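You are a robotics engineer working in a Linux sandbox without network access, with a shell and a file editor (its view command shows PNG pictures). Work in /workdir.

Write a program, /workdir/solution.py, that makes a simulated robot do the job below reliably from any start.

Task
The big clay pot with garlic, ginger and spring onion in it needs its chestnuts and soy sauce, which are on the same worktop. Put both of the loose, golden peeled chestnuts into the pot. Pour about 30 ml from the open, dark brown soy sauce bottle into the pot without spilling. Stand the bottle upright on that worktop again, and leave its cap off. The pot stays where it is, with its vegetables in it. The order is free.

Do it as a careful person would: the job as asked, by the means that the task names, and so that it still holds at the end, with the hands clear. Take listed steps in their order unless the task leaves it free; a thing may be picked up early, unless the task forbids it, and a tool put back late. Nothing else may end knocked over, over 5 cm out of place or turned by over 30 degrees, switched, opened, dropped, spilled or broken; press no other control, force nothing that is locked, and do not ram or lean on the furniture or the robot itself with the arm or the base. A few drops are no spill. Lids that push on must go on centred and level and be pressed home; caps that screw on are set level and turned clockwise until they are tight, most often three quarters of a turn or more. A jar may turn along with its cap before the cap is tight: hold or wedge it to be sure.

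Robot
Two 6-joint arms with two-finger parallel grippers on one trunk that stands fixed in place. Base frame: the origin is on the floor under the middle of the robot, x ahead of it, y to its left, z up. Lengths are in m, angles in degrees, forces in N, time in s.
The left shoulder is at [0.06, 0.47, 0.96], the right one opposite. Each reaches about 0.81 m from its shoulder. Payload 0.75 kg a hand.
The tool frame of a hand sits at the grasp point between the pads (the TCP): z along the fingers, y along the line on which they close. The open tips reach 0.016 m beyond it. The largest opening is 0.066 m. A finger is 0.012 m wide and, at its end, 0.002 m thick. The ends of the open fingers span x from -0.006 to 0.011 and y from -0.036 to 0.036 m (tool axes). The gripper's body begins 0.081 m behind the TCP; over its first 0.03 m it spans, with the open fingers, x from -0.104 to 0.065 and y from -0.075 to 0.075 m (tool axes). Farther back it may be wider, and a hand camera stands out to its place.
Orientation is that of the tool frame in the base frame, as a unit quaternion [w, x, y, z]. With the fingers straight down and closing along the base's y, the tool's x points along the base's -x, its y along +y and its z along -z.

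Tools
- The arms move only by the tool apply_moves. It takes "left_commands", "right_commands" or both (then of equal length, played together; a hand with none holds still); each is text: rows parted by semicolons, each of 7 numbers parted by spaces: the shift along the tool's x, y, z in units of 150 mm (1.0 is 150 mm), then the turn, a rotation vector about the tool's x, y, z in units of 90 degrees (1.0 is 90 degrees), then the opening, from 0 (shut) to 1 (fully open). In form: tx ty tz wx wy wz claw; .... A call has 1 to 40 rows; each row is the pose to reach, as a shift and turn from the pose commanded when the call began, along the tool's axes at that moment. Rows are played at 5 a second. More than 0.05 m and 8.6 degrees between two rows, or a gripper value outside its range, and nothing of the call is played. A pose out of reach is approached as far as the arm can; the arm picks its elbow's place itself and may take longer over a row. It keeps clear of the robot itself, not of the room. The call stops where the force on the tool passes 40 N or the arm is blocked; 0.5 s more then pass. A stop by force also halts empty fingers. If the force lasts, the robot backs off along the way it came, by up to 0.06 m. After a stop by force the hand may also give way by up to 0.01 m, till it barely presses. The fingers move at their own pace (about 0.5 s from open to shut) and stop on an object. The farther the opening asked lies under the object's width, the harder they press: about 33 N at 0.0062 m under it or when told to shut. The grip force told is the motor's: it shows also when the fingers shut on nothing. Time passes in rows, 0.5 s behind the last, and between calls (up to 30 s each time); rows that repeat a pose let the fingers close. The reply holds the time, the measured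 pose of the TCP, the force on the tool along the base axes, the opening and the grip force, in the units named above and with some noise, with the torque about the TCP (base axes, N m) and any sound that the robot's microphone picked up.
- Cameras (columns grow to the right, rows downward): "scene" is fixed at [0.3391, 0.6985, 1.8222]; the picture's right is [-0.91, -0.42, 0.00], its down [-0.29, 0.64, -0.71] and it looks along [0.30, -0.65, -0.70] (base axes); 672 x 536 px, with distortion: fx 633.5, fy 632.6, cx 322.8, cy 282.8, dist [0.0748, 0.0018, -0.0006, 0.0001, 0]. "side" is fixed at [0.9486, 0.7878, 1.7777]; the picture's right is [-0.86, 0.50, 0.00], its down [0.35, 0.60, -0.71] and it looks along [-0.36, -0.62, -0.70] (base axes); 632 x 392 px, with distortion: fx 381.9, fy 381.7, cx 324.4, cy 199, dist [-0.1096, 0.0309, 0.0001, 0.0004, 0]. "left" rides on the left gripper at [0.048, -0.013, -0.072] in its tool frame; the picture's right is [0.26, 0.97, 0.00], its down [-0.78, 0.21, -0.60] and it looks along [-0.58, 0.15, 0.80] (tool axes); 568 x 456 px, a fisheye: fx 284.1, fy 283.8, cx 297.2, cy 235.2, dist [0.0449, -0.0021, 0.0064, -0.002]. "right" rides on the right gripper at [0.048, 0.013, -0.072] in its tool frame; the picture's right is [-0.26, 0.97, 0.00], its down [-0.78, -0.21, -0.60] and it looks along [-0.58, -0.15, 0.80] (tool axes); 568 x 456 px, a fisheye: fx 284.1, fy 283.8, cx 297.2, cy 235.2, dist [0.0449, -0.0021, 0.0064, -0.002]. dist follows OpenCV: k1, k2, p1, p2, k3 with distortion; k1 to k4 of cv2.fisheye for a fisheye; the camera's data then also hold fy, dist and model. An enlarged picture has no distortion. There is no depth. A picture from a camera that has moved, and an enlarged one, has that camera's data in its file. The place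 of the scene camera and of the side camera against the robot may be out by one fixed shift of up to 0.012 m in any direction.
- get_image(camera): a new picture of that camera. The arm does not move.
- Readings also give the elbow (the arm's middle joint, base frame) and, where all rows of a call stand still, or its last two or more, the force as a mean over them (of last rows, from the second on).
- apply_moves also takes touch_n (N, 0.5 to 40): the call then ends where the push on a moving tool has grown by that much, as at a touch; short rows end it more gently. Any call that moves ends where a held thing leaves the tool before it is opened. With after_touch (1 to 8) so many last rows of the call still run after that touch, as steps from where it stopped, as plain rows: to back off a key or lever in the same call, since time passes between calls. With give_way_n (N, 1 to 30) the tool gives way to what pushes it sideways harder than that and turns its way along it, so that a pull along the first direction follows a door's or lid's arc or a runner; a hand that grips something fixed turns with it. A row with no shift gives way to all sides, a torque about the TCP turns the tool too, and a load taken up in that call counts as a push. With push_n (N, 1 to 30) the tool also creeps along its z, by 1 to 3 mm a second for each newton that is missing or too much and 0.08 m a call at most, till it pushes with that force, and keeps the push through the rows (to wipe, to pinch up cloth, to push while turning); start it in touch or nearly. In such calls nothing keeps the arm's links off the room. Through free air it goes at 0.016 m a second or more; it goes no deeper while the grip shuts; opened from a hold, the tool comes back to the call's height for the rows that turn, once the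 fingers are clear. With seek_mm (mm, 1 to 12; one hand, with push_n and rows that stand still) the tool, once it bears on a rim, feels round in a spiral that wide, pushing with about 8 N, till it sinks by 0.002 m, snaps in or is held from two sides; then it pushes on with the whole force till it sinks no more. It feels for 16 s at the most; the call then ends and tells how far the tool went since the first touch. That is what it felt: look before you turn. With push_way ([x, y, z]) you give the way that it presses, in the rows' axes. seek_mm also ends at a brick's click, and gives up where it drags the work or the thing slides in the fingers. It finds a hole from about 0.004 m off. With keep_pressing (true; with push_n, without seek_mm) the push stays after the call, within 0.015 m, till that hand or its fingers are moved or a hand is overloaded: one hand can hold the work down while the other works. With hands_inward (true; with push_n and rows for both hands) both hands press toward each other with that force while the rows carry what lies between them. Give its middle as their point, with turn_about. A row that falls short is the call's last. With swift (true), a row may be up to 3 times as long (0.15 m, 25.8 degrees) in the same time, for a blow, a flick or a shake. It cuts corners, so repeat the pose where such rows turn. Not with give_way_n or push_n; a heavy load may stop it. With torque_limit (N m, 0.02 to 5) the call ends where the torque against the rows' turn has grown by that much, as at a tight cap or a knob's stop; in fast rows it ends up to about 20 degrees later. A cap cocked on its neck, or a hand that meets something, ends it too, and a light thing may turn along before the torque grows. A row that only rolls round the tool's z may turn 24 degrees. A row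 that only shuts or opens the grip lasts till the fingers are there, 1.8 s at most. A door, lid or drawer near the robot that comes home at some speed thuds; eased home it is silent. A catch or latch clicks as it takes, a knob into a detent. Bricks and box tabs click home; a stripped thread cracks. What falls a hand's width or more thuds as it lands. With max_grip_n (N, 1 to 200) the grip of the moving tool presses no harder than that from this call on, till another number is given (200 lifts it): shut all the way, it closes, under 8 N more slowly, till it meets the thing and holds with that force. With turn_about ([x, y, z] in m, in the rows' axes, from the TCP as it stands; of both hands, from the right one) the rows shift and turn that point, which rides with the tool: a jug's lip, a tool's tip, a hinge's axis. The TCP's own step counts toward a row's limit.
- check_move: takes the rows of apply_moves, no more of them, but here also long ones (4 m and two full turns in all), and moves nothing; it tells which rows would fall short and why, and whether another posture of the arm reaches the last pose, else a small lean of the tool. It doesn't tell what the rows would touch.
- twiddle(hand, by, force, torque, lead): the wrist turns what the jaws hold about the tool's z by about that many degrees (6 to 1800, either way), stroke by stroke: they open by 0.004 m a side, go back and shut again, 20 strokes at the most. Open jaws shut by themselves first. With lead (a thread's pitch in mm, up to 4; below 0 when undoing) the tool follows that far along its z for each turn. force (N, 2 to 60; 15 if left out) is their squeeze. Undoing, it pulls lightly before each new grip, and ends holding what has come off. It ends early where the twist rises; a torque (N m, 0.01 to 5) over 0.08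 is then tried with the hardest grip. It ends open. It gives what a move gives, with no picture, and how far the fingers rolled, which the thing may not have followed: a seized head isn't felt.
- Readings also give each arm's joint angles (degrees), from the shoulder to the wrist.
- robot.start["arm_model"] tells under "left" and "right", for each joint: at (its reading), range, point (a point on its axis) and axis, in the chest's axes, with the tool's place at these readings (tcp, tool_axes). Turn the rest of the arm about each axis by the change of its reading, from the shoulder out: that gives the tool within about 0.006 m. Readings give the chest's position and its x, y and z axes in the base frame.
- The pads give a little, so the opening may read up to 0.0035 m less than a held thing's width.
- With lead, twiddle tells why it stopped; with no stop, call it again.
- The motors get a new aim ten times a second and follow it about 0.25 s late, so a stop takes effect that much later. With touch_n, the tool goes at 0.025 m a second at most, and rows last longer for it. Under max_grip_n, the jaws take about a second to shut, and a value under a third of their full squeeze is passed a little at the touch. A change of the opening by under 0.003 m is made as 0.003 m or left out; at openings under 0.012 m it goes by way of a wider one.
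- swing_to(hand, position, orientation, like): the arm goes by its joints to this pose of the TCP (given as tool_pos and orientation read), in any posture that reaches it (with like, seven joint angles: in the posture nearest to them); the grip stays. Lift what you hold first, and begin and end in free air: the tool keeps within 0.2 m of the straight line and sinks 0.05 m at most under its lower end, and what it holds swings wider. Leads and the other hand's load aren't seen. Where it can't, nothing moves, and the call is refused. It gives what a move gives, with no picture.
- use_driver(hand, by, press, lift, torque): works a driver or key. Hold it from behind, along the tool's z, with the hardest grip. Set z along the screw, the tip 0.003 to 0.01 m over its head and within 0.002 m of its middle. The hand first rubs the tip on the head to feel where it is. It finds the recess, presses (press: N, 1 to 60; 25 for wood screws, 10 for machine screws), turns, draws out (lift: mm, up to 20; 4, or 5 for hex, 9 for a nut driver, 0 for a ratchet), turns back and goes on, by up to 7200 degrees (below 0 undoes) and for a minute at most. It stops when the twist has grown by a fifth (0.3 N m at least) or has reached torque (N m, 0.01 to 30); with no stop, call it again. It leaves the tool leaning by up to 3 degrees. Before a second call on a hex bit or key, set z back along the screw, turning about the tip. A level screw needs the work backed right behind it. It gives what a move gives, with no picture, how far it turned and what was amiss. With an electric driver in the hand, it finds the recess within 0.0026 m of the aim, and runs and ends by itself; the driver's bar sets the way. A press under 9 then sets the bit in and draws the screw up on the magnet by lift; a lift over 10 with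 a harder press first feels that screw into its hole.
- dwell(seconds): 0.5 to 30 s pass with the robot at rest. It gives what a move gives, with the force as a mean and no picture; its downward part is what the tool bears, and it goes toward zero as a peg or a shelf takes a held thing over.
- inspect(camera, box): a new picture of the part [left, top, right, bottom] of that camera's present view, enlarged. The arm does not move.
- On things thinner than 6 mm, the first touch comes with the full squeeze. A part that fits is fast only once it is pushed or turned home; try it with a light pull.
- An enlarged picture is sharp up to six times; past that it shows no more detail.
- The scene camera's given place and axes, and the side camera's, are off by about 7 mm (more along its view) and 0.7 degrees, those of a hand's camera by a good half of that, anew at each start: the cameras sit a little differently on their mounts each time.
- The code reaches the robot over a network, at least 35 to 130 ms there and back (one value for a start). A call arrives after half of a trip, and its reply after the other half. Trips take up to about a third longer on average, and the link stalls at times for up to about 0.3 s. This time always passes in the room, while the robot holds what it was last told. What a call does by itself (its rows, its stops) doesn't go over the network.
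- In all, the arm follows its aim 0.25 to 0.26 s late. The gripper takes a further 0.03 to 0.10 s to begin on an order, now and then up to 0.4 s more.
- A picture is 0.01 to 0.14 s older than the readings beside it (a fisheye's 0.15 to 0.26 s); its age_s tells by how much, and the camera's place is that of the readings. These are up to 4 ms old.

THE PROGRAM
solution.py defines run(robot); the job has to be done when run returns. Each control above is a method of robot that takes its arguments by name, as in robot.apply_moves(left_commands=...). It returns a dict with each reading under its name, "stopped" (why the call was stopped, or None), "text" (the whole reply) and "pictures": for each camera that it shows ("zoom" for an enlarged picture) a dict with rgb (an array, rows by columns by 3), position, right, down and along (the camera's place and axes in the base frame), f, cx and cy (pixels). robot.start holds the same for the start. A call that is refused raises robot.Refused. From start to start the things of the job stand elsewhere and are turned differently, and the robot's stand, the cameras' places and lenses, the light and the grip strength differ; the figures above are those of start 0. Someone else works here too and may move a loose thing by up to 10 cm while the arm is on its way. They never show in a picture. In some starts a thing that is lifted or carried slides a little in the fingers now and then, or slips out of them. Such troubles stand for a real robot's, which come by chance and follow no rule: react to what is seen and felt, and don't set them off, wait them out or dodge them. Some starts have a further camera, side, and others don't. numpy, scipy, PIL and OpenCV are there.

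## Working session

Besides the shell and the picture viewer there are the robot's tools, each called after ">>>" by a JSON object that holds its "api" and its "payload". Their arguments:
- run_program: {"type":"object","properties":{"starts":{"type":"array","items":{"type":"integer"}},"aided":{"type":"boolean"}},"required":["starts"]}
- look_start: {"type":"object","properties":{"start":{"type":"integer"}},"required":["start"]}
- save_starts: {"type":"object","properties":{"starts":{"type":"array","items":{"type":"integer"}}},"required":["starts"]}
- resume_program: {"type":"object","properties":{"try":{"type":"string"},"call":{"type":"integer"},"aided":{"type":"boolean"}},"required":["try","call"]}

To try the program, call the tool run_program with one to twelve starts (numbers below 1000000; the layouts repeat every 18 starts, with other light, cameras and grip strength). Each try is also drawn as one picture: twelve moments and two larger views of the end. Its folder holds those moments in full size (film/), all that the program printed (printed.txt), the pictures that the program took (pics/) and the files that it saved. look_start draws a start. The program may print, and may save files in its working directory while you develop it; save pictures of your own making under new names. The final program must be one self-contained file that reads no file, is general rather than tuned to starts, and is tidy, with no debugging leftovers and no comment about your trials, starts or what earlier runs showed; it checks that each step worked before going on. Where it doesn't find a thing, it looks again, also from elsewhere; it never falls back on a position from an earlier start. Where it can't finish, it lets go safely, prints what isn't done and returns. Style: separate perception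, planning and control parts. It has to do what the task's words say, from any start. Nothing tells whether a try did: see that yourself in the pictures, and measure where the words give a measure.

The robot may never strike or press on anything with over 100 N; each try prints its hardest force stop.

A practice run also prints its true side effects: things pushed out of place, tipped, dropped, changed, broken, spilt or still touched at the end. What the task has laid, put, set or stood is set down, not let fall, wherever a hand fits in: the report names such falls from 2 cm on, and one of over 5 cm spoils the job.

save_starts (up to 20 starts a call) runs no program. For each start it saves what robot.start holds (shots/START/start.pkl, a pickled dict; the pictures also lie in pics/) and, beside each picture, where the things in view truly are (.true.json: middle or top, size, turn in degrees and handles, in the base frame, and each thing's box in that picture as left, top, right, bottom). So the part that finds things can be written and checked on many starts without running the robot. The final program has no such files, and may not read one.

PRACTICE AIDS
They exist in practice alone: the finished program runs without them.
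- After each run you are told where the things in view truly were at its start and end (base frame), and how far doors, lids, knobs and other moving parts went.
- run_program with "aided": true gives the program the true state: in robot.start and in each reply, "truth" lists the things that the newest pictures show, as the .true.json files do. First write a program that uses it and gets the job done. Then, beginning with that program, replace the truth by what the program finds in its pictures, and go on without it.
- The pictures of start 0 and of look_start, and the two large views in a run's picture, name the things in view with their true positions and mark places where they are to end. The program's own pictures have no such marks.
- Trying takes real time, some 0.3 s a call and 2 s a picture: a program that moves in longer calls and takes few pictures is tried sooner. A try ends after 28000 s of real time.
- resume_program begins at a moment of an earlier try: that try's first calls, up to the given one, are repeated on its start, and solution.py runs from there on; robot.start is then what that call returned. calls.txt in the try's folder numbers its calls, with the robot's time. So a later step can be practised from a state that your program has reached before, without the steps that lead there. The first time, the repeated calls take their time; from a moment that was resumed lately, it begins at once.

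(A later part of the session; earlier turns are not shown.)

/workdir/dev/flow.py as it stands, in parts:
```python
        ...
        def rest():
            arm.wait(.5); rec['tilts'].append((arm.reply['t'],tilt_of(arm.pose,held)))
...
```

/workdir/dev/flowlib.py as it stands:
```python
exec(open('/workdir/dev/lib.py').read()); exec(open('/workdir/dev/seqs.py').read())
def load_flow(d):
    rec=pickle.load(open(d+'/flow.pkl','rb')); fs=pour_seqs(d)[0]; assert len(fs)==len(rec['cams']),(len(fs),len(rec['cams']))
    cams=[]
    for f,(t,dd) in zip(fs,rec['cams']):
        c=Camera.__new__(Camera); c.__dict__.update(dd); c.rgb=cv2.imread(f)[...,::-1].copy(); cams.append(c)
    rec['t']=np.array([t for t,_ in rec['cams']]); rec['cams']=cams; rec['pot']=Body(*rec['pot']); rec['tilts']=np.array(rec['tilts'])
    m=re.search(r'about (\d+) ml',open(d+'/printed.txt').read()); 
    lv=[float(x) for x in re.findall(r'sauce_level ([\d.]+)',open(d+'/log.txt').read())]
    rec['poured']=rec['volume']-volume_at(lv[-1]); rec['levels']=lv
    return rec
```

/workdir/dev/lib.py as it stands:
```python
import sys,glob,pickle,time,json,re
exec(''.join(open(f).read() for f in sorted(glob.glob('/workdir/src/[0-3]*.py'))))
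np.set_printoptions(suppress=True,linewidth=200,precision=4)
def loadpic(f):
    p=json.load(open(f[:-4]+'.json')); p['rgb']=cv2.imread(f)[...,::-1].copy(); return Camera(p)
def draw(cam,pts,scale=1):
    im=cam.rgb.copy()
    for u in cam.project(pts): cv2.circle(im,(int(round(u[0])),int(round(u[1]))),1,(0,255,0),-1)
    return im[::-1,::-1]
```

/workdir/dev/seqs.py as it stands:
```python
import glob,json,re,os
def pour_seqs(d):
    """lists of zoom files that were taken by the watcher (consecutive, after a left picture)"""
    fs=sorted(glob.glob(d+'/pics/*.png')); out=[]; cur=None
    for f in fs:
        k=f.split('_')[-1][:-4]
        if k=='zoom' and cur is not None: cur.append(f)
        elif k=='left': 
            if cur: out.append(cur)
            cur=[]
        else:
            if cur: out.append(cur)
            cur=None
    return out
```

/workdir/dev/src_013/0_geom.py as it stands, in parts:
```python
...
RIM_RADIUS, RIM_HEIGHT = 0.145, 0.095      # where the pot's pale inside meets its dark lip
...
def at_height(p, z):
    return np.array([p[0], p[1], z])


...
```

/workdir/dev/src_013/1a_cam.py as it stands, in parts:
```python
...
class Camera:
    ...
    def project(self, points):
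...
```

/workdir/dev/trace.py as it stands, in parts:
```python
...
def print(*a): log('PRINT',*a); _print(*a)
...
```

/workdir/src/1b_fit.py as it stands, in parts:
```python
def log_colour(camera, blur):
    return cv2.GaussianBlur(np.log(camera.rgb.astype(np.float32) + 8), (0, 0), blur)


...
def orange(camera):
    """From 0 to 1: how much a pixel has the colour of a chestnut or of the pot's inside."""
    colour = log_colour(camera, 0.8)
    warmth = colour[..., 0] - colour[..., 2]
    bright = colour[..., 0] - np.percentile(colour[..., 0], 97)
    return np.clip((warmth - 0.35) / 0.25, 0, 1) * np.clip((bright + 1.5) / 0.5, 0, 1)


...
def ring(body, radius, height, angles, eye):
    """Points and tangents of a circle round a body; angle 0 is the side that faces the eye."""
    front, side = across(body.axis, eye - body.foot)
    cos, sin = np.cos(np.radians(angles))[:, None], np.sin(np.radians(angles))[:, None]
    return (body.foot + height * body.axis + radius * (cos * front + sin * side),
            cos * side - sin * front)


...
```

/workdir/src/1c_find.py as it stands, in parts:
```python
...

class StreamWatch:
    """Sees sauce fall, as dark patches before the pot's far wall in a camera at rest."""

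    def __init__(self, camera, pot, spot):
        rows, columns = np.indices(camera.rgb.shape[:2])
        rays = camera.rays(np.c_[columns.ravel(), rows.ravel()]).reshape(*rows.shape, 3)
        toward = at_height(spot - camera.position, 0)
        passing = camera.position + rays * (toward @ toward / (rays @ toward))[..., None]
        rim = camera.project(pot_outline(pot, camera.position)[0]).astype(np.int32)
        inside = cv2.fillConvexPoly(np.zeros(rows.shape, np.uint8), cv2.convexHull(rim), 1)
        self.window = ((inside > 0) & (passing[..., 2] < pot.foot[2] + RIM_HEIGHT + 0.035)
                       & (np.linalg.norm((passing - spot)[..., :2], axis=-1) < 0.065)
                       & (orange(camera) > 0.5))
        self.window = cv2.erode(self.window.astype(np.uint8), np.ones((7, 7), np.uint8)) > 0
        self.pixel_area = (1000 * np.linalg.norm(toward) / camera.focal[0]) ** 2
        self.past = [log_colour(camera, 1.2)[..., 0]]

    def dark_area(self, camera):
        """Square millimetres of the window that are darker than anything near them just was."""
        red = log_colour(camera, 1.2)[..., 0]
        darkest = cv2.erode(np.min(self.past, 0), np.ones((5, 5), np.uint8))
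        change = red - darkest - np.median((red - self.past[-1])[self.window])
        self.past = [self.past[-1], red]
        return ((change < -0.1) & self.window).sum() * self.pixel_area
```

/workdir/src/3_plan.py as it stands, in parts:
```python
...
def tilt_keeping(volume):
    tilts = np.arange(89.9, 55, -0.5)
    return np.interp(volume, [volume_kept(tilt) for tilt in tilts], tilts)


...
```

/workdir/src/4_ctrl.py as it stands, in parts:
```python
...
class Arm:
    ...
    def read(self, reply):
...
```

View /workdir/dev/v.png

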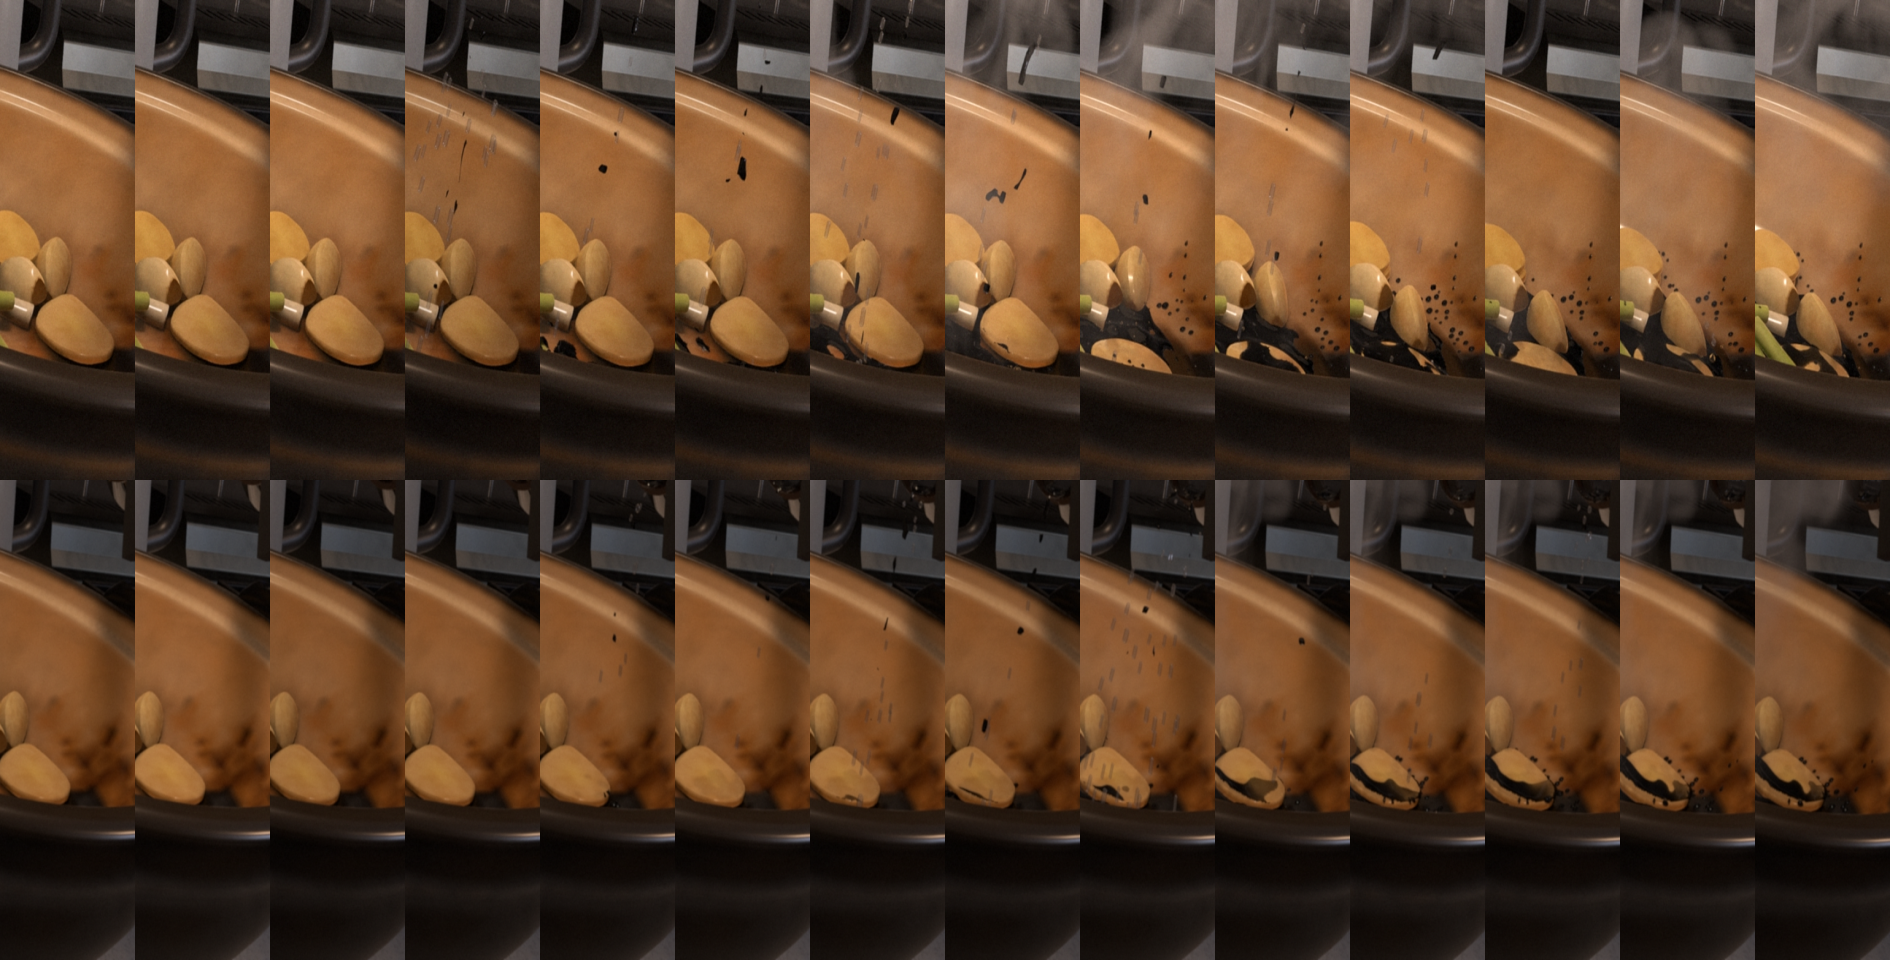

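```bash
cd /workdir && python3 - <<'EOF'
def cut(f,a,b,new):
    s=open(f).read(); i=s.index(a); j=s.index(b,i) if b else len(s); open(f,'w').write(s[:i]+new+s[j:])
cut('src/1c_find.py','class StreamWatch',None,'''class StreamWatch:
    """Sees sauce fall, as small dark patches before the pot's smooth far wall, in a camera at rest."""

    def __init__(self, camera, pot, spot):
        rows, columns = np.indices(camera.rgb.shape[:2])
        rays = camera.rays(np.c_[columns.ravel(), rows.ravel()]).reshape(*rows.shape, 3)
        toward = at_height(spot - camera.position, 0)
        passing = camera.position + rays * (toward @ toward / (rays @ toward))[..., None]
        wall = np.zeros(rows.shape, np.uint8)
        band = [ring(pot, radius, height, angles, camera.position)[0] for radius, height, angles
                in ((RIM_RADIUS, RIM_HEIGHT, np.arange(100, 261, 5)),
                    (0.116, 0.045, np.arange(260, 99, -5)))]
        cv2.fillPoly(wall, [camera.project(np.vstack(band)).astype(np.int32)], 1)
        self.pixel = 1000 * np.linalg.norm(toward) / camera.focal[0]     # mm, at the stream
        wall &= np.linalg.norm((passing - spot)[..., :2], axis=-1) < 0.04
        wall &= orange(camera) > 0.5
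        self.window = cv2.erode(wall, self.square(2.5)) > 0
        self.height = self.window.sum() * self.pixel ** 2 / 80
        self.past = [self.specks(camera)]

    def square(self, size):
        return np.ones((2 * round(size / self.pixel / 2) + 1,) * 2, np.uint8)

    def specks(self, camera):
        """How much darker than its surroundings each pixel is."""
        red = log_colour(camera, 0.35 / self.pixel)[..., 0]
        return cv2.morphologyEx(red, cv2.MORPH_BLACKHAT, self.square(9))

    def thickness(self, camera):
        """How wide the stream would be if it were unbroken and black, in mm."""
        specks = self.specks(camera)
        fresh = specks - cv2.dilate(np.min(self.past, 0), self.square(1.2))
        self.past = self.past[-1:] + [specks]
        self.fresh = fresh
        shade = (1 - np.exp(-fresh[self.window & (fresh > 0.06)])).sum()
        return shade * self.pixel ** 2 / self.height
''')
EOF
cat > dev/t10.py <<'EOF'
exec(open('/workdir/dev/flowlib.py').read())
rows=[]
for d in sorted(sum([glob.glob('runs/'+a+'*') for a in sys.argv[1:]],[])):
    r=load_flow(d); W=StreamWatch(r['cams'][0],r['pot'],r['spot']); m=[0]; vis=[]
    for c in r['cams'][1:]:
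        m.append(W.thickness(c)); v=c.rgb.copy(); v[~W.window]//=2; v[W.window&(W.fresh>.06)]=(0,255,0); vis.append(v[::-1,::-1])
    m=np.array(m); T=np.interp(r['t'],*r['tilts'].T); e=tilt_keeping(r['volume']); off=r['tilts'][-2,1]-tilt_keeping(r['volume']-r['poured'])
    print(d,'poured %.1f off %.2f h %.0f int %.2f ratio %.1f'%(r['poured'],off,W.height,np.trapezoid(m,r['t']),r['poured']/np.trapezoid(m,r['t'])))
    print(' '.join('%.1f:%.0f'%(t-e-off,x*100) for t,x in zip(r['tilts'][:,1],m)))
    k=np.argsort(-m[1:]); rows.append(np.hstack([cv2.resize(vis[i],(300,300),interpolation=cv2.INTER_AREA) for i in (1,k[0],k[3],k[8],len(vis)-4,len(vis)-1)]))
cv2.imwrite('dev/v.png',np.vstack(rows)[...,::-1])
EOF
python3 dev/t10.py 016
```

```text
runs/016_start109 poured 43.8 off 0.32 h 49 int 4.83 ratio 9.1
-2.6:0 -2.0:0 -1.4:0 -1.4:0 -1.0:0 -0.4:0 -0.0:0 -0.0:0 0.4:0 0.3:0 1.0:0 1.1:44 1.5:28 1.5:35 1.9:90 1.8:36 2.3:58 2.2:16 3.0:60 3.1:42 3.1:24 3.1:21 3.1:8 3.1:12 3.1:3 3.1:0 3.1:0 3.1:0 3.0:0 3.0:0
runs/016_start111 poured 27.4 off 1.82 h 54 int 3.36 ratio 8.2
-4.6:0 -4.2:0 -3.7:0 -3.1:0 -2.6:0 -2.1:0 -1.8:0 -1.0:0 -1.1:0 -0.8:0 -0.8:0 0.1:0 0.2:6 0.2:19 0.2:3 0.7:6 0.8:50 1.1:13 1.2:21 1.9:57 1.9:53 1.9:53 1.9:14 1.9:5 1.9:2 1.9:8 1.9:9 1.9:0 1.9:0 1.9:0 1.9:0
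```

View /workdir/dev/v.png

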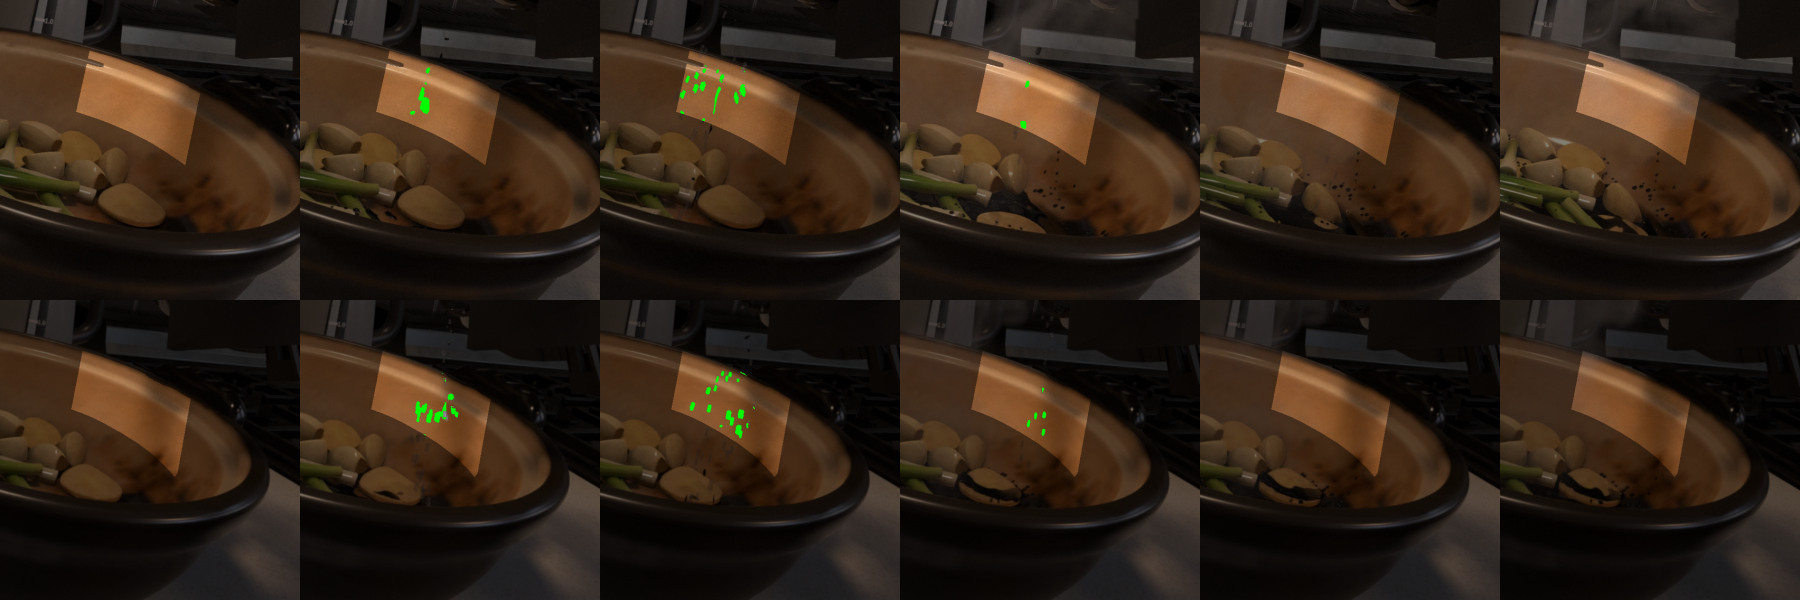

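```bash
cd /workdir && ls . src dev && cat mk.sh && wc -l src/*.py && cat src/0_geom.py src/1a_cam.py
```

```text
.:
dev
mk.sh
pics
runs
shots
solution.py
src
start0

dev:
base.py
bfit.py
cat.py
dbg.py
fits.pkl
flow.py
flowlib.py
l.sh
lg.py
lib.py
m0.png
m1.png
m2.png
mont.py
nut.py
ov.py
potcal.py
pours.py
prof.pkl
prof.py
seqs.py
src_013
t.py
t10.py
t2.py
t3.py
t4.py
t5.py
t6.py
t7.py
t8.py
t9.py
tr.py
trace.py
v.png
v2.png
x1.py
x2.py
x3.py

src:
0_geom.py
1a_cam.py
1b_fit.py
1c_find.py
2_kin.py
3_plan.py
4_ctrl.py
5_job.py
#!/bin/sh
# mk.sh [extra files]: builds solution.py
cd /workdir; cat src/*.py "$@" > solution.py; python3 -m py_compile solution.py && rm -rf __pycache__
  102 src/0_geom.py
   63 src/1a_cam.py
  148 src/1b_fit.py
  230 src/1c_find.py
   85 src/2_kin.py
  212 src/3_plan.py
  154 src/4_ctrl.py
  431 src/5_job.py
 1425 total
"""Puts the two chestnuts into the clay pot and pours about 30 ml of soy sauce after them.

Lengths are in m, angles in degrees and volumes in ml.  The parts are geometry,
perception (pictures to places), planning (places to poses), control (poses to
moves) and the job, which ties them together and checks every step.
"""
import warnings
from collections import namedtuple

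import cv2
import numpy as np
from scipy.optimize import least_squares
from scipy.spatial.transform import Rotation

# ======================================================================================
# Sizes of the things, and geometry
# ======================================================================================

UP = np.array([0.0, 0.0, 1.0])
WORKTOP = 0.91
FULL_OPENING = 0.066

RIM_RADIUS, RIM_HEIGHT = 0.145, 0.095      # where the pot's pale inside meets its dark lip
NUT_HEIGHT = 0.011                         # of a chestnut's middle over what it lies on
BOTTLE_HEIGHT = 0.188
BOTTLE_WALL = np.array([[0.027, 0.005], [0.0269, 0.109], [0.0256, 0.116],
                        [0.0128, 0.1527], [0.0129, 0.186]])          # radius, height
LABEL_EDGES = (0.0293, 0.0873, 0.0984)
SAUCE_RADIUS = 0.0259


class Trouble(Exception):
    """A step did not work."""


def unit(v):
    return v / np.linalg.norm(v, axis=-1, keepdims=True)


def turn(rotation_vector):
    return Rotation.from_rotvec(rotation_vector).as_matrix()


def turn_between(a, b):
    """The least rotation that takes direction a to direction b."""
    normal = np.cross(a, b)
    size = np.linalg.norm(normal) + 1e-12
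    return turn(normal / size * np.arctan2(size, a @ b))


def angle_between(a, b):
    return np.degrees(np.arccos(np.clip(unit(a) @ unit(b), -1, 1)))


def across(axis, toward=(0.8, 0.6, 0.0)):
    """Two directions at right angles to an axis, the first as near to `toward` as may be."""
    first = unit(toward - (axis @ toward) * axis)
    return first, np.cross(axis, first)


def heading(yaw):
    return np.array([np.cos(np.radians(yaw)), np.sin(np.radians(yaw)), 0.0])


def bearing(v):
    return np.degrees(np.arctan2(v[1], v[0]))


def at_height(p, z):
    return np.array([p[0], p[1], z])


def tool_axes(yaw, pitch, roll=0.0):
    """Axes of a tool that points toward `yaw`, `pitch` below level, camera underneath."""
    level = np.array([[0.0, 0.0, 1.0], [0.0, 1.0, 0.0], [-1.0, 0.0, 0.0]])
    return Rotation.from_euler("ZYX", [yaw, pitch, roll], degrees=True).as_matrix() @ level


class Pose(namedtuple("Pose", "p R")):
    """Place and axes of a tool."""

    def to_base(self, points):
        return self.p + np.asarray(points) @ self.R.T

    def to_tool(self, points):
        return (np.asarray(points) - self.p) @ self.R

    def shifted(self, shift):
        return Pose(self.p + shift, self.R)

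    def backed(self, distance):
        return self.shifted(-distance * self.R[:, 2])


def pose_with(point, place, axes):
    """The pose with these axes that brings a point of the tool frame to a place."""
    return Pose(place - axes @ point, axes)


Body = namedtuple("Body", "foot axis")     # a round thing: middle of its foot, and its axis


# ======================================================================================
# Perception
# ======================================================================================

class Camera:
    """A picture with the lens and the place that it was taken from."""

    def __init__(self, picture):
        self.rgb = np.asarray(picture["rgb"])
        self.size = np.array(self.rgb.shape[1::-1])
        self.position = np.array(picture["position"], float)
        axes = np.stack([picture["right"], picture["down"], picture["along"]], 1)
        self.axes = Rotation.from_matrix(axes).as_matrix()
        self.focal = np.array([picture["f"], picture.get("fy", picture["f"])], float)
        self.centre = np.array([picture["cx"], picture["cy"]], float)
        self.dist = np.array(picture.get("dist", np.zeros(5)), float)
        self.fisheye = picture.get("model") == "fisheye"

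    def swing(self, pivot, rotation):
        self.position, self.axes = pivot + rotation @ (self.position - pivot), rotation @ self.axes

    def project(self, points):
        x, y, z = np.moveaxis((np.asarray(points, float) - self.position) @ self.axes, -1, 0)
        if self.fisheye:
            off = np.hypot(x, y) + 1e-12
            angle = np.minimum(np.arctan2(off, z), 1.6)
            scale = angle * np.polyval(np.r_[self.dist[::-1], 1], angle ** 2) / off
            x, y = x * scale, y * scale
        else:
            k1, k2, p1, p2, k3 = self.dist
            x, y = x / np.maximum(z, 1e-3), y / np.maximum(z, 1e-3)
            r2 = np.minimum(x * x + y * y, 2.0)
            scale = 1 + r2 * (k1 + r2 * (k2 + r2 * k3))
            x, y = (x * scale + 2 * p1 * x * y + p2 * (r2 + 2 * x * x),
                    y * scale + 2 * p2 * x * y + p1 * (r2 + 2 * y * y))
        return np.stack([x, y], -1) * self.focal + self.centre

    def rays(self, pixels):
        lens = np.eye(3)
        lens[[0, 1], [0, 1]], lens[:2, 2] = self.focal, self.centre
        undistort = cv2.fisheye.undistortPoints if self.fisheye else cv2.undistortPoints
        flat = undistort(np.asarray(pixels, float).reshape(-1, 1, 2), lens, self.dist)[:, 0]
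        return unit(np.c_[flat, np.ones(len(flat))] @ self.axes.T)

    def shows(self, pixels):
        return ((pixels > 2) & (pixels < self.size - 3)).all(-1)

    def box(self, points):
        pixels = self.project(points)
        low = np.clip(pixels.min(0), 0, self.size - 12)
        high = np.clip(pixels.max(0), low + 12, self.size)
        return [int(v) for v in (*low, *high)]


def sample(image, pixels):
    """The image's values between pixels; zero outside it."""
    flat = np.asarray(pixels, np.float32).reshape(-1, 2)
    sheet = np.pad(flat, ((0, -len(flat) % 1024), (0, 0))).reshape(-1, 1024, 2)
    values = cv2.remap(image, sheet, None, cv2.INTER_LINEAR, borderMode=cv2.BORDER_CONSTANT)
    channels = image.shape[2:]
    return values.reshape((-1,) + channels)[:len(flat)].reshape(pixels.shape[:-1] + channels)
```

```bash
cd /workdir && cat src/1b_fit.py
```

```text
def log_colour(camera, blur):
    return cv2.GaussianBlur(np.log(camera.rgb.astype(np.float32) + 8), (0, 0), blur)


def gradients(image):
    return [cv2.Sobel(image, -1, dx, 1 - dx, ksize=1) / 2 for dx in (1, 0)]


def orange(camera):
    """From 0 to 1: how much a pixel has the colour of a chestnut or of the pot's inside."""
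    colour = log_colour(camera, 0.8)
    warmth = colour[..., 0] - colour[..., 2]
    bright = colour[..., 0] - np.percentile(colour[..., 0], 97)
    return np.clip((warmth - 0.35) / 0.25, 0, 1) * np.clip((bright + 1.5) / 0.5, 0, 1)


class Edges:
    """Measures how well the points of an outline lie on edges that run their way."""

    FAIR = 0.05                            # the slope of log colour that counts as half an edge
    LEAST_IN_VIEW = 0.7

    def __init__(self, camera):
        self.camera = camera
        gx, gy = gradients(log_colour(camera, 1.2))
        self.field = np.dstack([(gx * gx).sum(2), (gx * gy).sum(2), (gy * gy).sum(2)])

    def energy(self, pixels, normals):
        xx, xy, yy = np.moveaxis(sample(self.field, pixels), -1, 0)
        nx, ny = np.moveaxis(normals, -1, 0)
        along = xx * nx * nx + 2 * xy * nx * ny + yy * ny * ny
        return np.maximum(along - 4 * (xx + yy - along), 0)

    def lay(self, points, tangents):
        pixels = self.camera.project(points)
        way = unit(self.camera.project(points + tangents * 1e-4) - pixels + 1e-12)
        return pixels, np.stack([-way[..., 1], way[..., 0]], -1)

    def score(self, points, tangents):
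        """From 0 to 1; a part of the outline may be out of view."""
        pixels, normals = self.lay(points, tangents)
        energy = self.energy(pixels, normals)
        in_view = np.maximum(self.camera.shows(pixels).mean(-1), self.LEAST_IN_VIEW)
        return (energy / (energy + self.FAIR ** 2)).mean(-1) / in_view

    def offsets(self, pixels, normals, reach):
        """How far along each normal the nearest edge lies, and how sure that is."""
        steps = np.arange(-int(2.5 * reach) - 2, int(2.5 * reach) + 2.5, 0.5)
        energy = self.energy(pixels[:, None] + normals[:, None] * steps[:, None], normals[:, None])
        peak = (energy >= np.roll(energy, 1, 1)) & (energy > np.roll(energy, -1, 1))
        weight = peak * energy / (energy + self.FAIR ** 2) * np.exp(-(steps / reach) ** 2 / 2)
        total = weight.sum(1)
        return (weight * steps).sum(1) / (total + 1e-9), total / (total + 0.3)

    def fit(self, outline, spread, reaches):
        """The parameters, near zero by `spread`, that put outline(parameters) on the edges."""
        x, prior = np.zeros(len(spread)), np.diag(1 / np.array(spread) ** 2)
        for reach in np.repeat(reaches, 2):
            pixels, normals = self.lay(*outline(x))
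            offset, weight = self.offsets(pixels, normals, reach)
            slope = np.stack([((self.camera.project(outline(x + dx)[0]) - pixels) * normals).sum(1)
                              for dx in np.eye(len(x)) * 1e-4], 1) / 1e-4
            weight = weight / (reach ** 2 + offset ** 2)
            x = x + np.linalg.solve(slope.T @ (slope * weight[:, None]) + prior,
                                    slope.T @ (weight * offset) - prior @ x)
        return x, self.score(*outline(x))

    def fit_body(self, shape, body, lean, reaches=(4, 3, 2, 1.5, 1)):
        """Shifts and leans a round body till its outline fits; returns it with its score."""
        sideways = np.array(across(body.axis))

        def moved(x):
            axis = unit(body.axis + x[3:] @ sideways)
            return Body(body.foot + x[:3] + (body.axis - axis) * 0.09, axis)

        x, score = self.fit(lambda x: shape(moved(x), self.camera.position),
                            [0.02, 0.02, 0.02, lean, lean], reaches)
        return moved(x), score


class RimEdges(Edges):
    """Only edges that are orange on their inner side and dark on their outer side."""

    LEAST_IN_VIEW = 0.4

    def __init__(self, camera):
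        self.camera, self.orange = camera, orange(camera)
        self.field = np.dstack(gradients(log_colour(camera, 1.2)[..., 0]))

    def energy(self, pixels, normals):
        fall = np.maximum(-(sample(self.field, pixels) * normals).sum(-1), 0)
        inside = np.maximum(*(sample(self.orange, pixels - normals * d) for d in (2, 5)))
        return (fall * inside * (1 - sample(self.orange, pixels + normals * 3))) ** 2


def ring(body, radius, height, angles, eye):
    """Points and tangents of a circle round a body; angle 0 is the side that faces the eye."""
    front, side = across(body.axis, eye - body.foot)
    cos, sin = np.cos(np.radians(angles))[:, None], np.sin(np.radians(angles))[:, None]
    return (body.foot + height * body.axis + radius * (cos * front + sin * side),
            cos * side - sin * front)


def pot_outline(pot, eye):
    return ring(pot, RIM_RADIUS, RIM_HEIGHT, np.arange(0, 360, 3), eye)


def bottle_outline(bottle, eye):
    front, side = across(bottle.axis, eye - bottle.foot)
    distance, height = (eye - bottle.foot) @ front, (eye - bottle.foot) @ bottle.axis
    parts = [ring(bottle, 0.0269, 0.0025, np.linspace(-70, 70, 24), eye),
             ring(bottle, 0.0158, 0.171, np.linspace(-90, 90, 12), eye),
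             ring(bottle, 0.0132, BOTTLE_HEIGHT, np.arange(0, 360, 24), eye)]
    parts += [ring(bottle, 0.0276, z, np.linspace(-50, 50, 10), eye) for z in LABEL_EDGES]
    for low, high, count in zip(BOTTLE_WALL, BOTTLE_WALL[1:], (36, 3, 16, 12)):
        radius, z = np.linspace(low, high, 2 * count + 1)[1::2].T[..., None]
        taper = (high[0] - low[0]) / (high[1] - low[1])
        cos = np.clip((radius + taper * (height - z)) / distance, -1, 1)
        for sign in (-1, 1):
            out = cos * front + sign * np.sqrt(1 - cos ** 2) * side
            parts.append((bottle.foot + radius * out + z * bottle.axis, out * taper + bottle.axis))
    return tuple(np.vstack(part) for part in zip(*parts))


def find_pot(camera, leans=(0,)):
    """The pot's place and score; `leans` are the errors of the camera's pitch to allow for."""
    edges, cell = RimEdges(camera), 0.006
    grid = np.stack(np.meshgrid(np.arange(0.2, 1.3, cell), np.arange(-0.8, 0.8, cell),
                                [WORKTOP + RIM_HEIGHT], indexing="ij"), -1)[:, :, 0]
    beyond = np.hypot(*np.mgrid[-29:30, -29:30]) * cell - RIM_RADIUS
    kernel = (abs(beyond + 0.012) < 0.011) - 1.0 * (abs(beyond - 0.014) < 0.011)
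    found = []
    for lean in leans:
        tilt = turn(unit(np.cross(camera.axes[:, 2], UP)) * np.radians(lean))
        plane = camera.position + (grid - camera.position) @ tilt.T
        votes = cv2.filter2D(sample(edges.orange, camera.project(plane)), -1, kernel)
        centre = plane.reshape(-1, 3)[votes.argmax()]
        guess = Body(centre - tilt[:, 2] * RIM_HEIGHT, tilt[:, 2])
        found.append(edges.fit_body(pot_outline, guess, 0.06 if len(leans) > 1 else 0.005,
                                    (8, 6, 4, 3, 2, 1.5, 1)))
    return max(found, key=lambda item: item[1])


def refind_pot(camera, pot):
    """The pot near where it is thought to be, with its score."""
    return RimEdges(camera).fit_body(pot_outline, pot, 0.02, (14, 10, 8, 6, 4, 3, 2, 1.5, 1))
```

```bash
cd /workdir && cat src/1c_find.py
```

```text
def best_bottle(edges, guesses, shifts, keep):
    """Tries a bottle at every guess moved by every shift, and fits the best few."""
    tried = []
    for guess in guesses:
        points, tangents = bottle_outline(guess, edges.camera.position)
        scores = edges.score(points[::2] + shifts[:, None], tangents[::2])
        tried += [(score, guess.foot + shift, guess.axis) for score, shift in zip(scores, shifts)]
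    fits, used = [], []
    for _, foot, axis in sorted(tried, key=lambda item: -item[0]):
        if all(np.linalg.norm(foot - other) > 0.012 for other in used):
            used.append(foot)
            fits.append(edges.fit_body(bottle_outline, Body(foot, axis), 0.08, (6, 4, 3, 2, 1.5, 1)))
        if len(fits) == keep:
            break
    return max(fits, key=lambda item: item[1])


def find_bottle(camera, feet, tile):
    """The bottle that stands within the square tiles round the given feet, with its score."""
    steps = np.arange(-tile / 2, tile / 2, 0.004)
    shifts = np.array([[x, y, 0] for x in steps for y in steps])
    return best_bottle(Edges(camera), [Body(foot, UP) for foot in feet], shifts, 6)


def refind_bottle(camera, bottle, span):
    """The bottle within about `span` of where it is thought to be, with its score."""
    sight = bottle.foot + bottle.axis * 0.09 - camera.position
    ways = np.array([*across(unit(sight), bottle.axis), unit(sight)])
    steps = np.arange(-span, span + 1e-6, max(np.linalg.norm(sight) / 110, span / 14))
    shifts = np.array([[a, b, c] for a in steps for b in steps for c in (-span / 2, 0, span / 2)])
    return best_bottle(Edges(camera), [bottle], shifts @ ways, 4)


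def refind_held(camera, pose, held):
    """The bottle in the hand (tool frame), which may have slid or swung between the pads."""
    edges, found = Edges(camera), []
    pinch = held.foot + held.axis * grip_height(held)
    heights = np.arange(0.04, 0.15, 0.0025)
    for angle in np.radians(np.arange(-27, 28, 3)):
        axis = turn([0, angle, 0]) @ held.axis
        for height in heights:
            found.append(Body(pose.to_base(pinch - axis * height), pose.R @ axis))
    shifts = np.outer([-0.008, -0.004, 0, 0.004, 0.008], pose.R[:, 2])
    bottle, score = best_bottle(edges, found, shifts, 4)
    return Body(pose.to_tool(bottle.foot), pose.R.T @ bottle.axis), score


def grip_height(held):
    """How far over its foot a bottle is held."""
    return -held.foot @ held.axis


def bottle_corners(bottle, eye):
    side = across(bottle.axis, eye - bottle.foot)[1]
    return [bottle.foot + bottle.axis * z + side * y + np.cross(side, bottle.axis) * x
            for z, reach in ((-0.005, 0.035), (0.11, 0.04), (BOTTLE_HEIGHT, 0.022))
            for x in (-reach, reach) for y in (-reach, reach)]


def sauce_level(camera, bottle):
    """The sauce's height in a bottle seen steeply from above, by the far edge of its surface."""
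    eye, step = camera.position, 0.0002
    heights = np.arange(0.03, 0.0955, step)
    wall = (ring(bottle, SAUCE_RADIUS, 0, np.linspace(115, 245, 53), eye)[0]
            + heights[:, None, None] * bottle.axis)
    red = log_colour(camera, 0.8)[..., 0]
    above, below = (sum(sample(red, camera.project(wall + bottle.axis * sign * d))
                        for d in (0.0005, 0.001)) / 2 for sign in (1, -1))
    # The label may hide a point whose line of sight leaves the bottle below the label's top.
    sight, outward = unit(eye - wall), wall[0] - bottle.foot - heights[0] * bottle.axis
    rise = sight @ bottle.axis
    chord = -2 * (sight * outward).sum(-1) / (1 - rise ** 2)
    open_to_view = heights[:, None] + chord * rise > LABEL_EDGES[-1] + 0.002
    scores = ((np.tanh((above - below) / 0.7) * open_to_view).sum(1)
              / np.maximum(open_to_view.sum(1), 25))
    if scores.max() < 0.2:
        return None
    first = np.argmax(scores > 0.6 * scores.max())
    return heights[first + scores[first:first + 12].argmax()]


def finger_outline(pose, width):
    """The edges of the two fingertips that a hand's camera sees against the room."""
    edges = (([-0.0023, 0, 0.016], [0.0073, 0, 0.016], 6),
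             ([-0.0023, 0, 0.016], [-0.0092, 0, -0.024], 12),
             ([0.0073, 0.0018, 0.016], [0.0171, 0.0145, -0.024], 12))
    points, tangents = [], []
    for sign in (-1, 1):
        for start, end, count in edges:
            line = (np.linspace(start, end, 2 * count + 1)[1::2] + [0, width / 2, 0]) * [1, sign, 1]
            points.append(line)
            tangents.append(np.tile(unit(line[-1] - line[0]), (count, 1)))
    return pose.to_base(np.vstack(points)), np.vstack(tangents) @ pose.R.T


def mount_error(camera, pose, width):
    """How far a hand's camera sits from its given place (tool axes), with the score."""
    edges, (points, tangents) = Edges(camera), finger_outline(pose, width)
    shifts = np.mgrid[-9:10, -9:10, -10:11:2].reshape(3, -1).T * 0.001
    rough = shifts[edges.score(points - (shifts @ pose.R.T)[:, None], tangents).argmax()]
    fine, score = edges.fit(lambda x: (points - pose.R @ (rough + x), tangents),
                            [0.004] * 3, (3, 2, 1.5))
    return rough + fine, score


Blob = namedtuple("Blob", "ray radii clean")   # radii in radians, the smaller first


def split_touching(mask):
    """Parts a mask of round things that touch, by the largest discs that fit into it."""
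    depth = cv2.distanceTransform(mask, cv2.DIST_L2, 5)
    pixels, depths = np.c_[columns, rows], depth[rows, columns]
    best = depths.argmax()
    beyond = np.linalg.norm(pixels - pixels[best], axis=1) - depths[best]
    second = np.where(beyond > 0.45 * depths[best], depths, 0).argmax()
    waist = sample(depth, np.linspace(pixels[best], pixels[second], 20)).min()
    if depths[second] < 0.55 * depths[best] or waist > 0.9 * depths[second] - 1:
        return [pixels]
    nearer = beyond < np.linalg.norm(pixels - pixels[second], axis=1) - depths[second]
    return [pixels[nearer], pixels[~nearer]]


def golden_blobs(camera):
    """Roundish golden patches; a `clean` one has the colour and the pale surround of a chestnut."""
    colour = log_colour(camera, 0.8)
    warmth, redness = colour[..., 0] - colour[..., 2], colour[..., 0] - colour[..., 1]
    bright = colour[..., 0] - np.percentile(colour[..., 0], 97)
    pale = (bright > -0.7) & (colour[..., 0] < 5.5)
    pale &= warmth <= np.percentile(warmth[pale], 50)
    warmth, redness = warmth - np.median(warmth[pale]), redness - np.median(redness[pale])
    glare = colour[..., 0] > np.log(253)   # where red is cut off, the colours read paler
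    mask = np.where(glare, warmth > 0.17, (warmth > 0.31) & (redness > 0.04) & (bright > -1.5))
    mask = cv2.morphologyEx(mask.astype(np.uint8), cv2.MORPH_OPEN, np.ones((3, 3), np.uint8))
    golden = glare | ((warmth > 0.42) & (redness > 0.1) & (redness < 0.36) & (bright > -1.0))
    bare = (warmth < 0.25) & (redness > -0.12) & (bright > -1.0)
    blobs = []
    for contour in cv2.findContours(mask, cv2.RETR_EXTERNAL, cv2.CHAIN_APPROX_NONE)[0]:
        if len(contour) < 12 or not camera.shows(contour[:, 0]).all():
            continue
        whole = cv2.drawContours(np.zeros_like(mask), [contour], 0, 1, cv2.FILLED)
        surround = (cv2.dilate(whole, np.ones((9, 9), np.uint8))
                    > cv2.dilate(whole, np.ones((5, 5), np.uint8)))
        for part in split_touching(whole):
            hull = cv2.fillConvexPoly(np.zeros_like(mask), cv2.convexHull(part), 1) > 0
            if len(part) < 12 or mask[hull].mean() < 0.8:
                continue
            rays = camera.rays(np.argwhere(hull)[:, ::-1])
            radii = 2 * np.sqrt(np.abs(np.linalg.eigvalsh(np.cov(rays.T))[1:]))
            radii -= 0.7 / camera.focal[0]     # blur widens a patch
            clean = golden[hull].mean() > 0.5 and bare[surround].mean() > 0.65
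            if radii[0] > 0.55 * radii[1]:
                blobs.append(Blob(unit(rays.mean(0)), radii, clean))
    return blobs


def find_nuts(camera, pot):
    """The chestnuts that lie on the worktop that the pot stands on."""
    nuts = []
    for blob in golden_blobs(camera):
        distance = (pot.foot[2] + NUT_HEIGHT - camera.position[2]) / min(blob.ray[2], -0.1)
        place, sizes = camera.position + distance * blob.ray, 2 * blob.radii * distance
        at_rim = camera.position + blob.ray * (distance - RIM_HEIGHT / max(-blob.ray[2], 0.1))
        if (blob.clean and sizes[0] > 0.018 and 0.024 < sizes[1] < 0.048
                and np.linalg.norm((at_rim - pot.foot)[:2]) > RIM_RADIUS
                and place[0] > pot.foot[0] - 0.17 and np.linalg.norm(place - pot.foot) < 0.55):
            nuts.append(place)
    return nuts


def nut_blob(camera, nut, gate):
    """The patch of a chestnut's size whose ray passes nearest to `nut`, if within `gate`."""
    sight = nut - camera.position
    distance = np.linalg.norm(sight)
    blobs = [(np.linalg.norm(blob.ray * distance - sight), blob) for blob in golden_blobs(camera)
             if 0.011 < blob.radii[1] * distance < 0.027]
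    miss, blob = min(blobs, key=lambda item: item[0], default=(np.inf, None))
    return blob if miss < gate else None


def locate_nut(sightings, guess, doubt, radius, radius_doubt):
    """Middle and radius of a chestnut from (eye, blob) pairs; the last ray counts most."""
    def misfit(x):
        errors = [(x[:3] - guess) / doubt, [(x[3] - radius) / radius_doubt]]
        for age, (eye, blob) in enumerate(reversed(sightings)):
            sight = x[:3] - eye
            errors.append((unit(sight) - blob.ray) / (0.012 if age else 0.002))
            errors.append([(blob.radii[1] * np.linalg.norm(sight) / x[3] - 1) / 0.025])
        return np.concatenate(errors)

    best = least_squares(misfit, np.r_[guess, radius], x_scale=0.01)
    return best.x[:3], best.x[3]


class StreamWatch:
    """Sees sauce fall, as small dark patches before the pot's smooth far wall, in a camera at rest."""

    def __init__(self, camera, pot, spot):
        rows, columns = np.indices(camera.rgb.shape[:2])
        rays = camera.rays(np.c_[columns.ravel(), rows.ravel()]).reshape(*rows.shape, 3)
        toward = at_height(spot - camera.position, 0)
        passing = camera.position + rays * (toward @ toward / (rays @ toward))[..., None]
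        wall = np.zeros(rows.shape, np.uint8)
        band = [ring(pot, radius, height, angles, camera.position)[0] for radius, height, angles
                in ((RIM_RADIUS, RIM_HEIGHT, np.arange(100, 261, 5)),
                    (0.116, 0.045, np.arange(260, 99, -5)))]
        cv2.fillPoly(wall, [camera.project(np.vstack(band)).astype(np.int32)], 1)
        self.pixel = 1000 * np.linalg.norm(toward) / camera.focal[0]     # mm, at the stream
        wall &= np.linalg.norm((passing - spot)[..., :2], axis=-1) < 0.04
        wall &= orange(camera) > 0.5
        self.window = cv2.erode(wall, self.square(2.5)) > 0
        self.height = self.window.sum() * self.pixel ** 2 / 80
        self.past = [self.specks(camera)]

    def square(self, size):
        return np.ones((2 * round(size / self.pixel / 2) + 1,) * 2, np.uint8)

    def specks(self, camera):
        """How much darker than its surroundings each pixel is."""
        red = log_colour(camera, 0.35 / self.pixel)[..., 0]
        return cv2.morphologyEx(red, cv2.MORPH_BLACKHAT, self.square(9))

    def thickness(self, camera):
        """How wide the stream would be if it were unbroken and black, in mm."""
        specks = self.specks(camera)
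        fresh = specks - cv2.dilate(np.min(self.past, 0), self.square(1.2))
        self.past = self.past[-1:] + [specks]
        self.fresh = fresh
        shade = (1 - np.exp(-fresh[self.window & (fresh > 0.06)])).sum()
        return shade * self.pixel ** 2 / self.height
```

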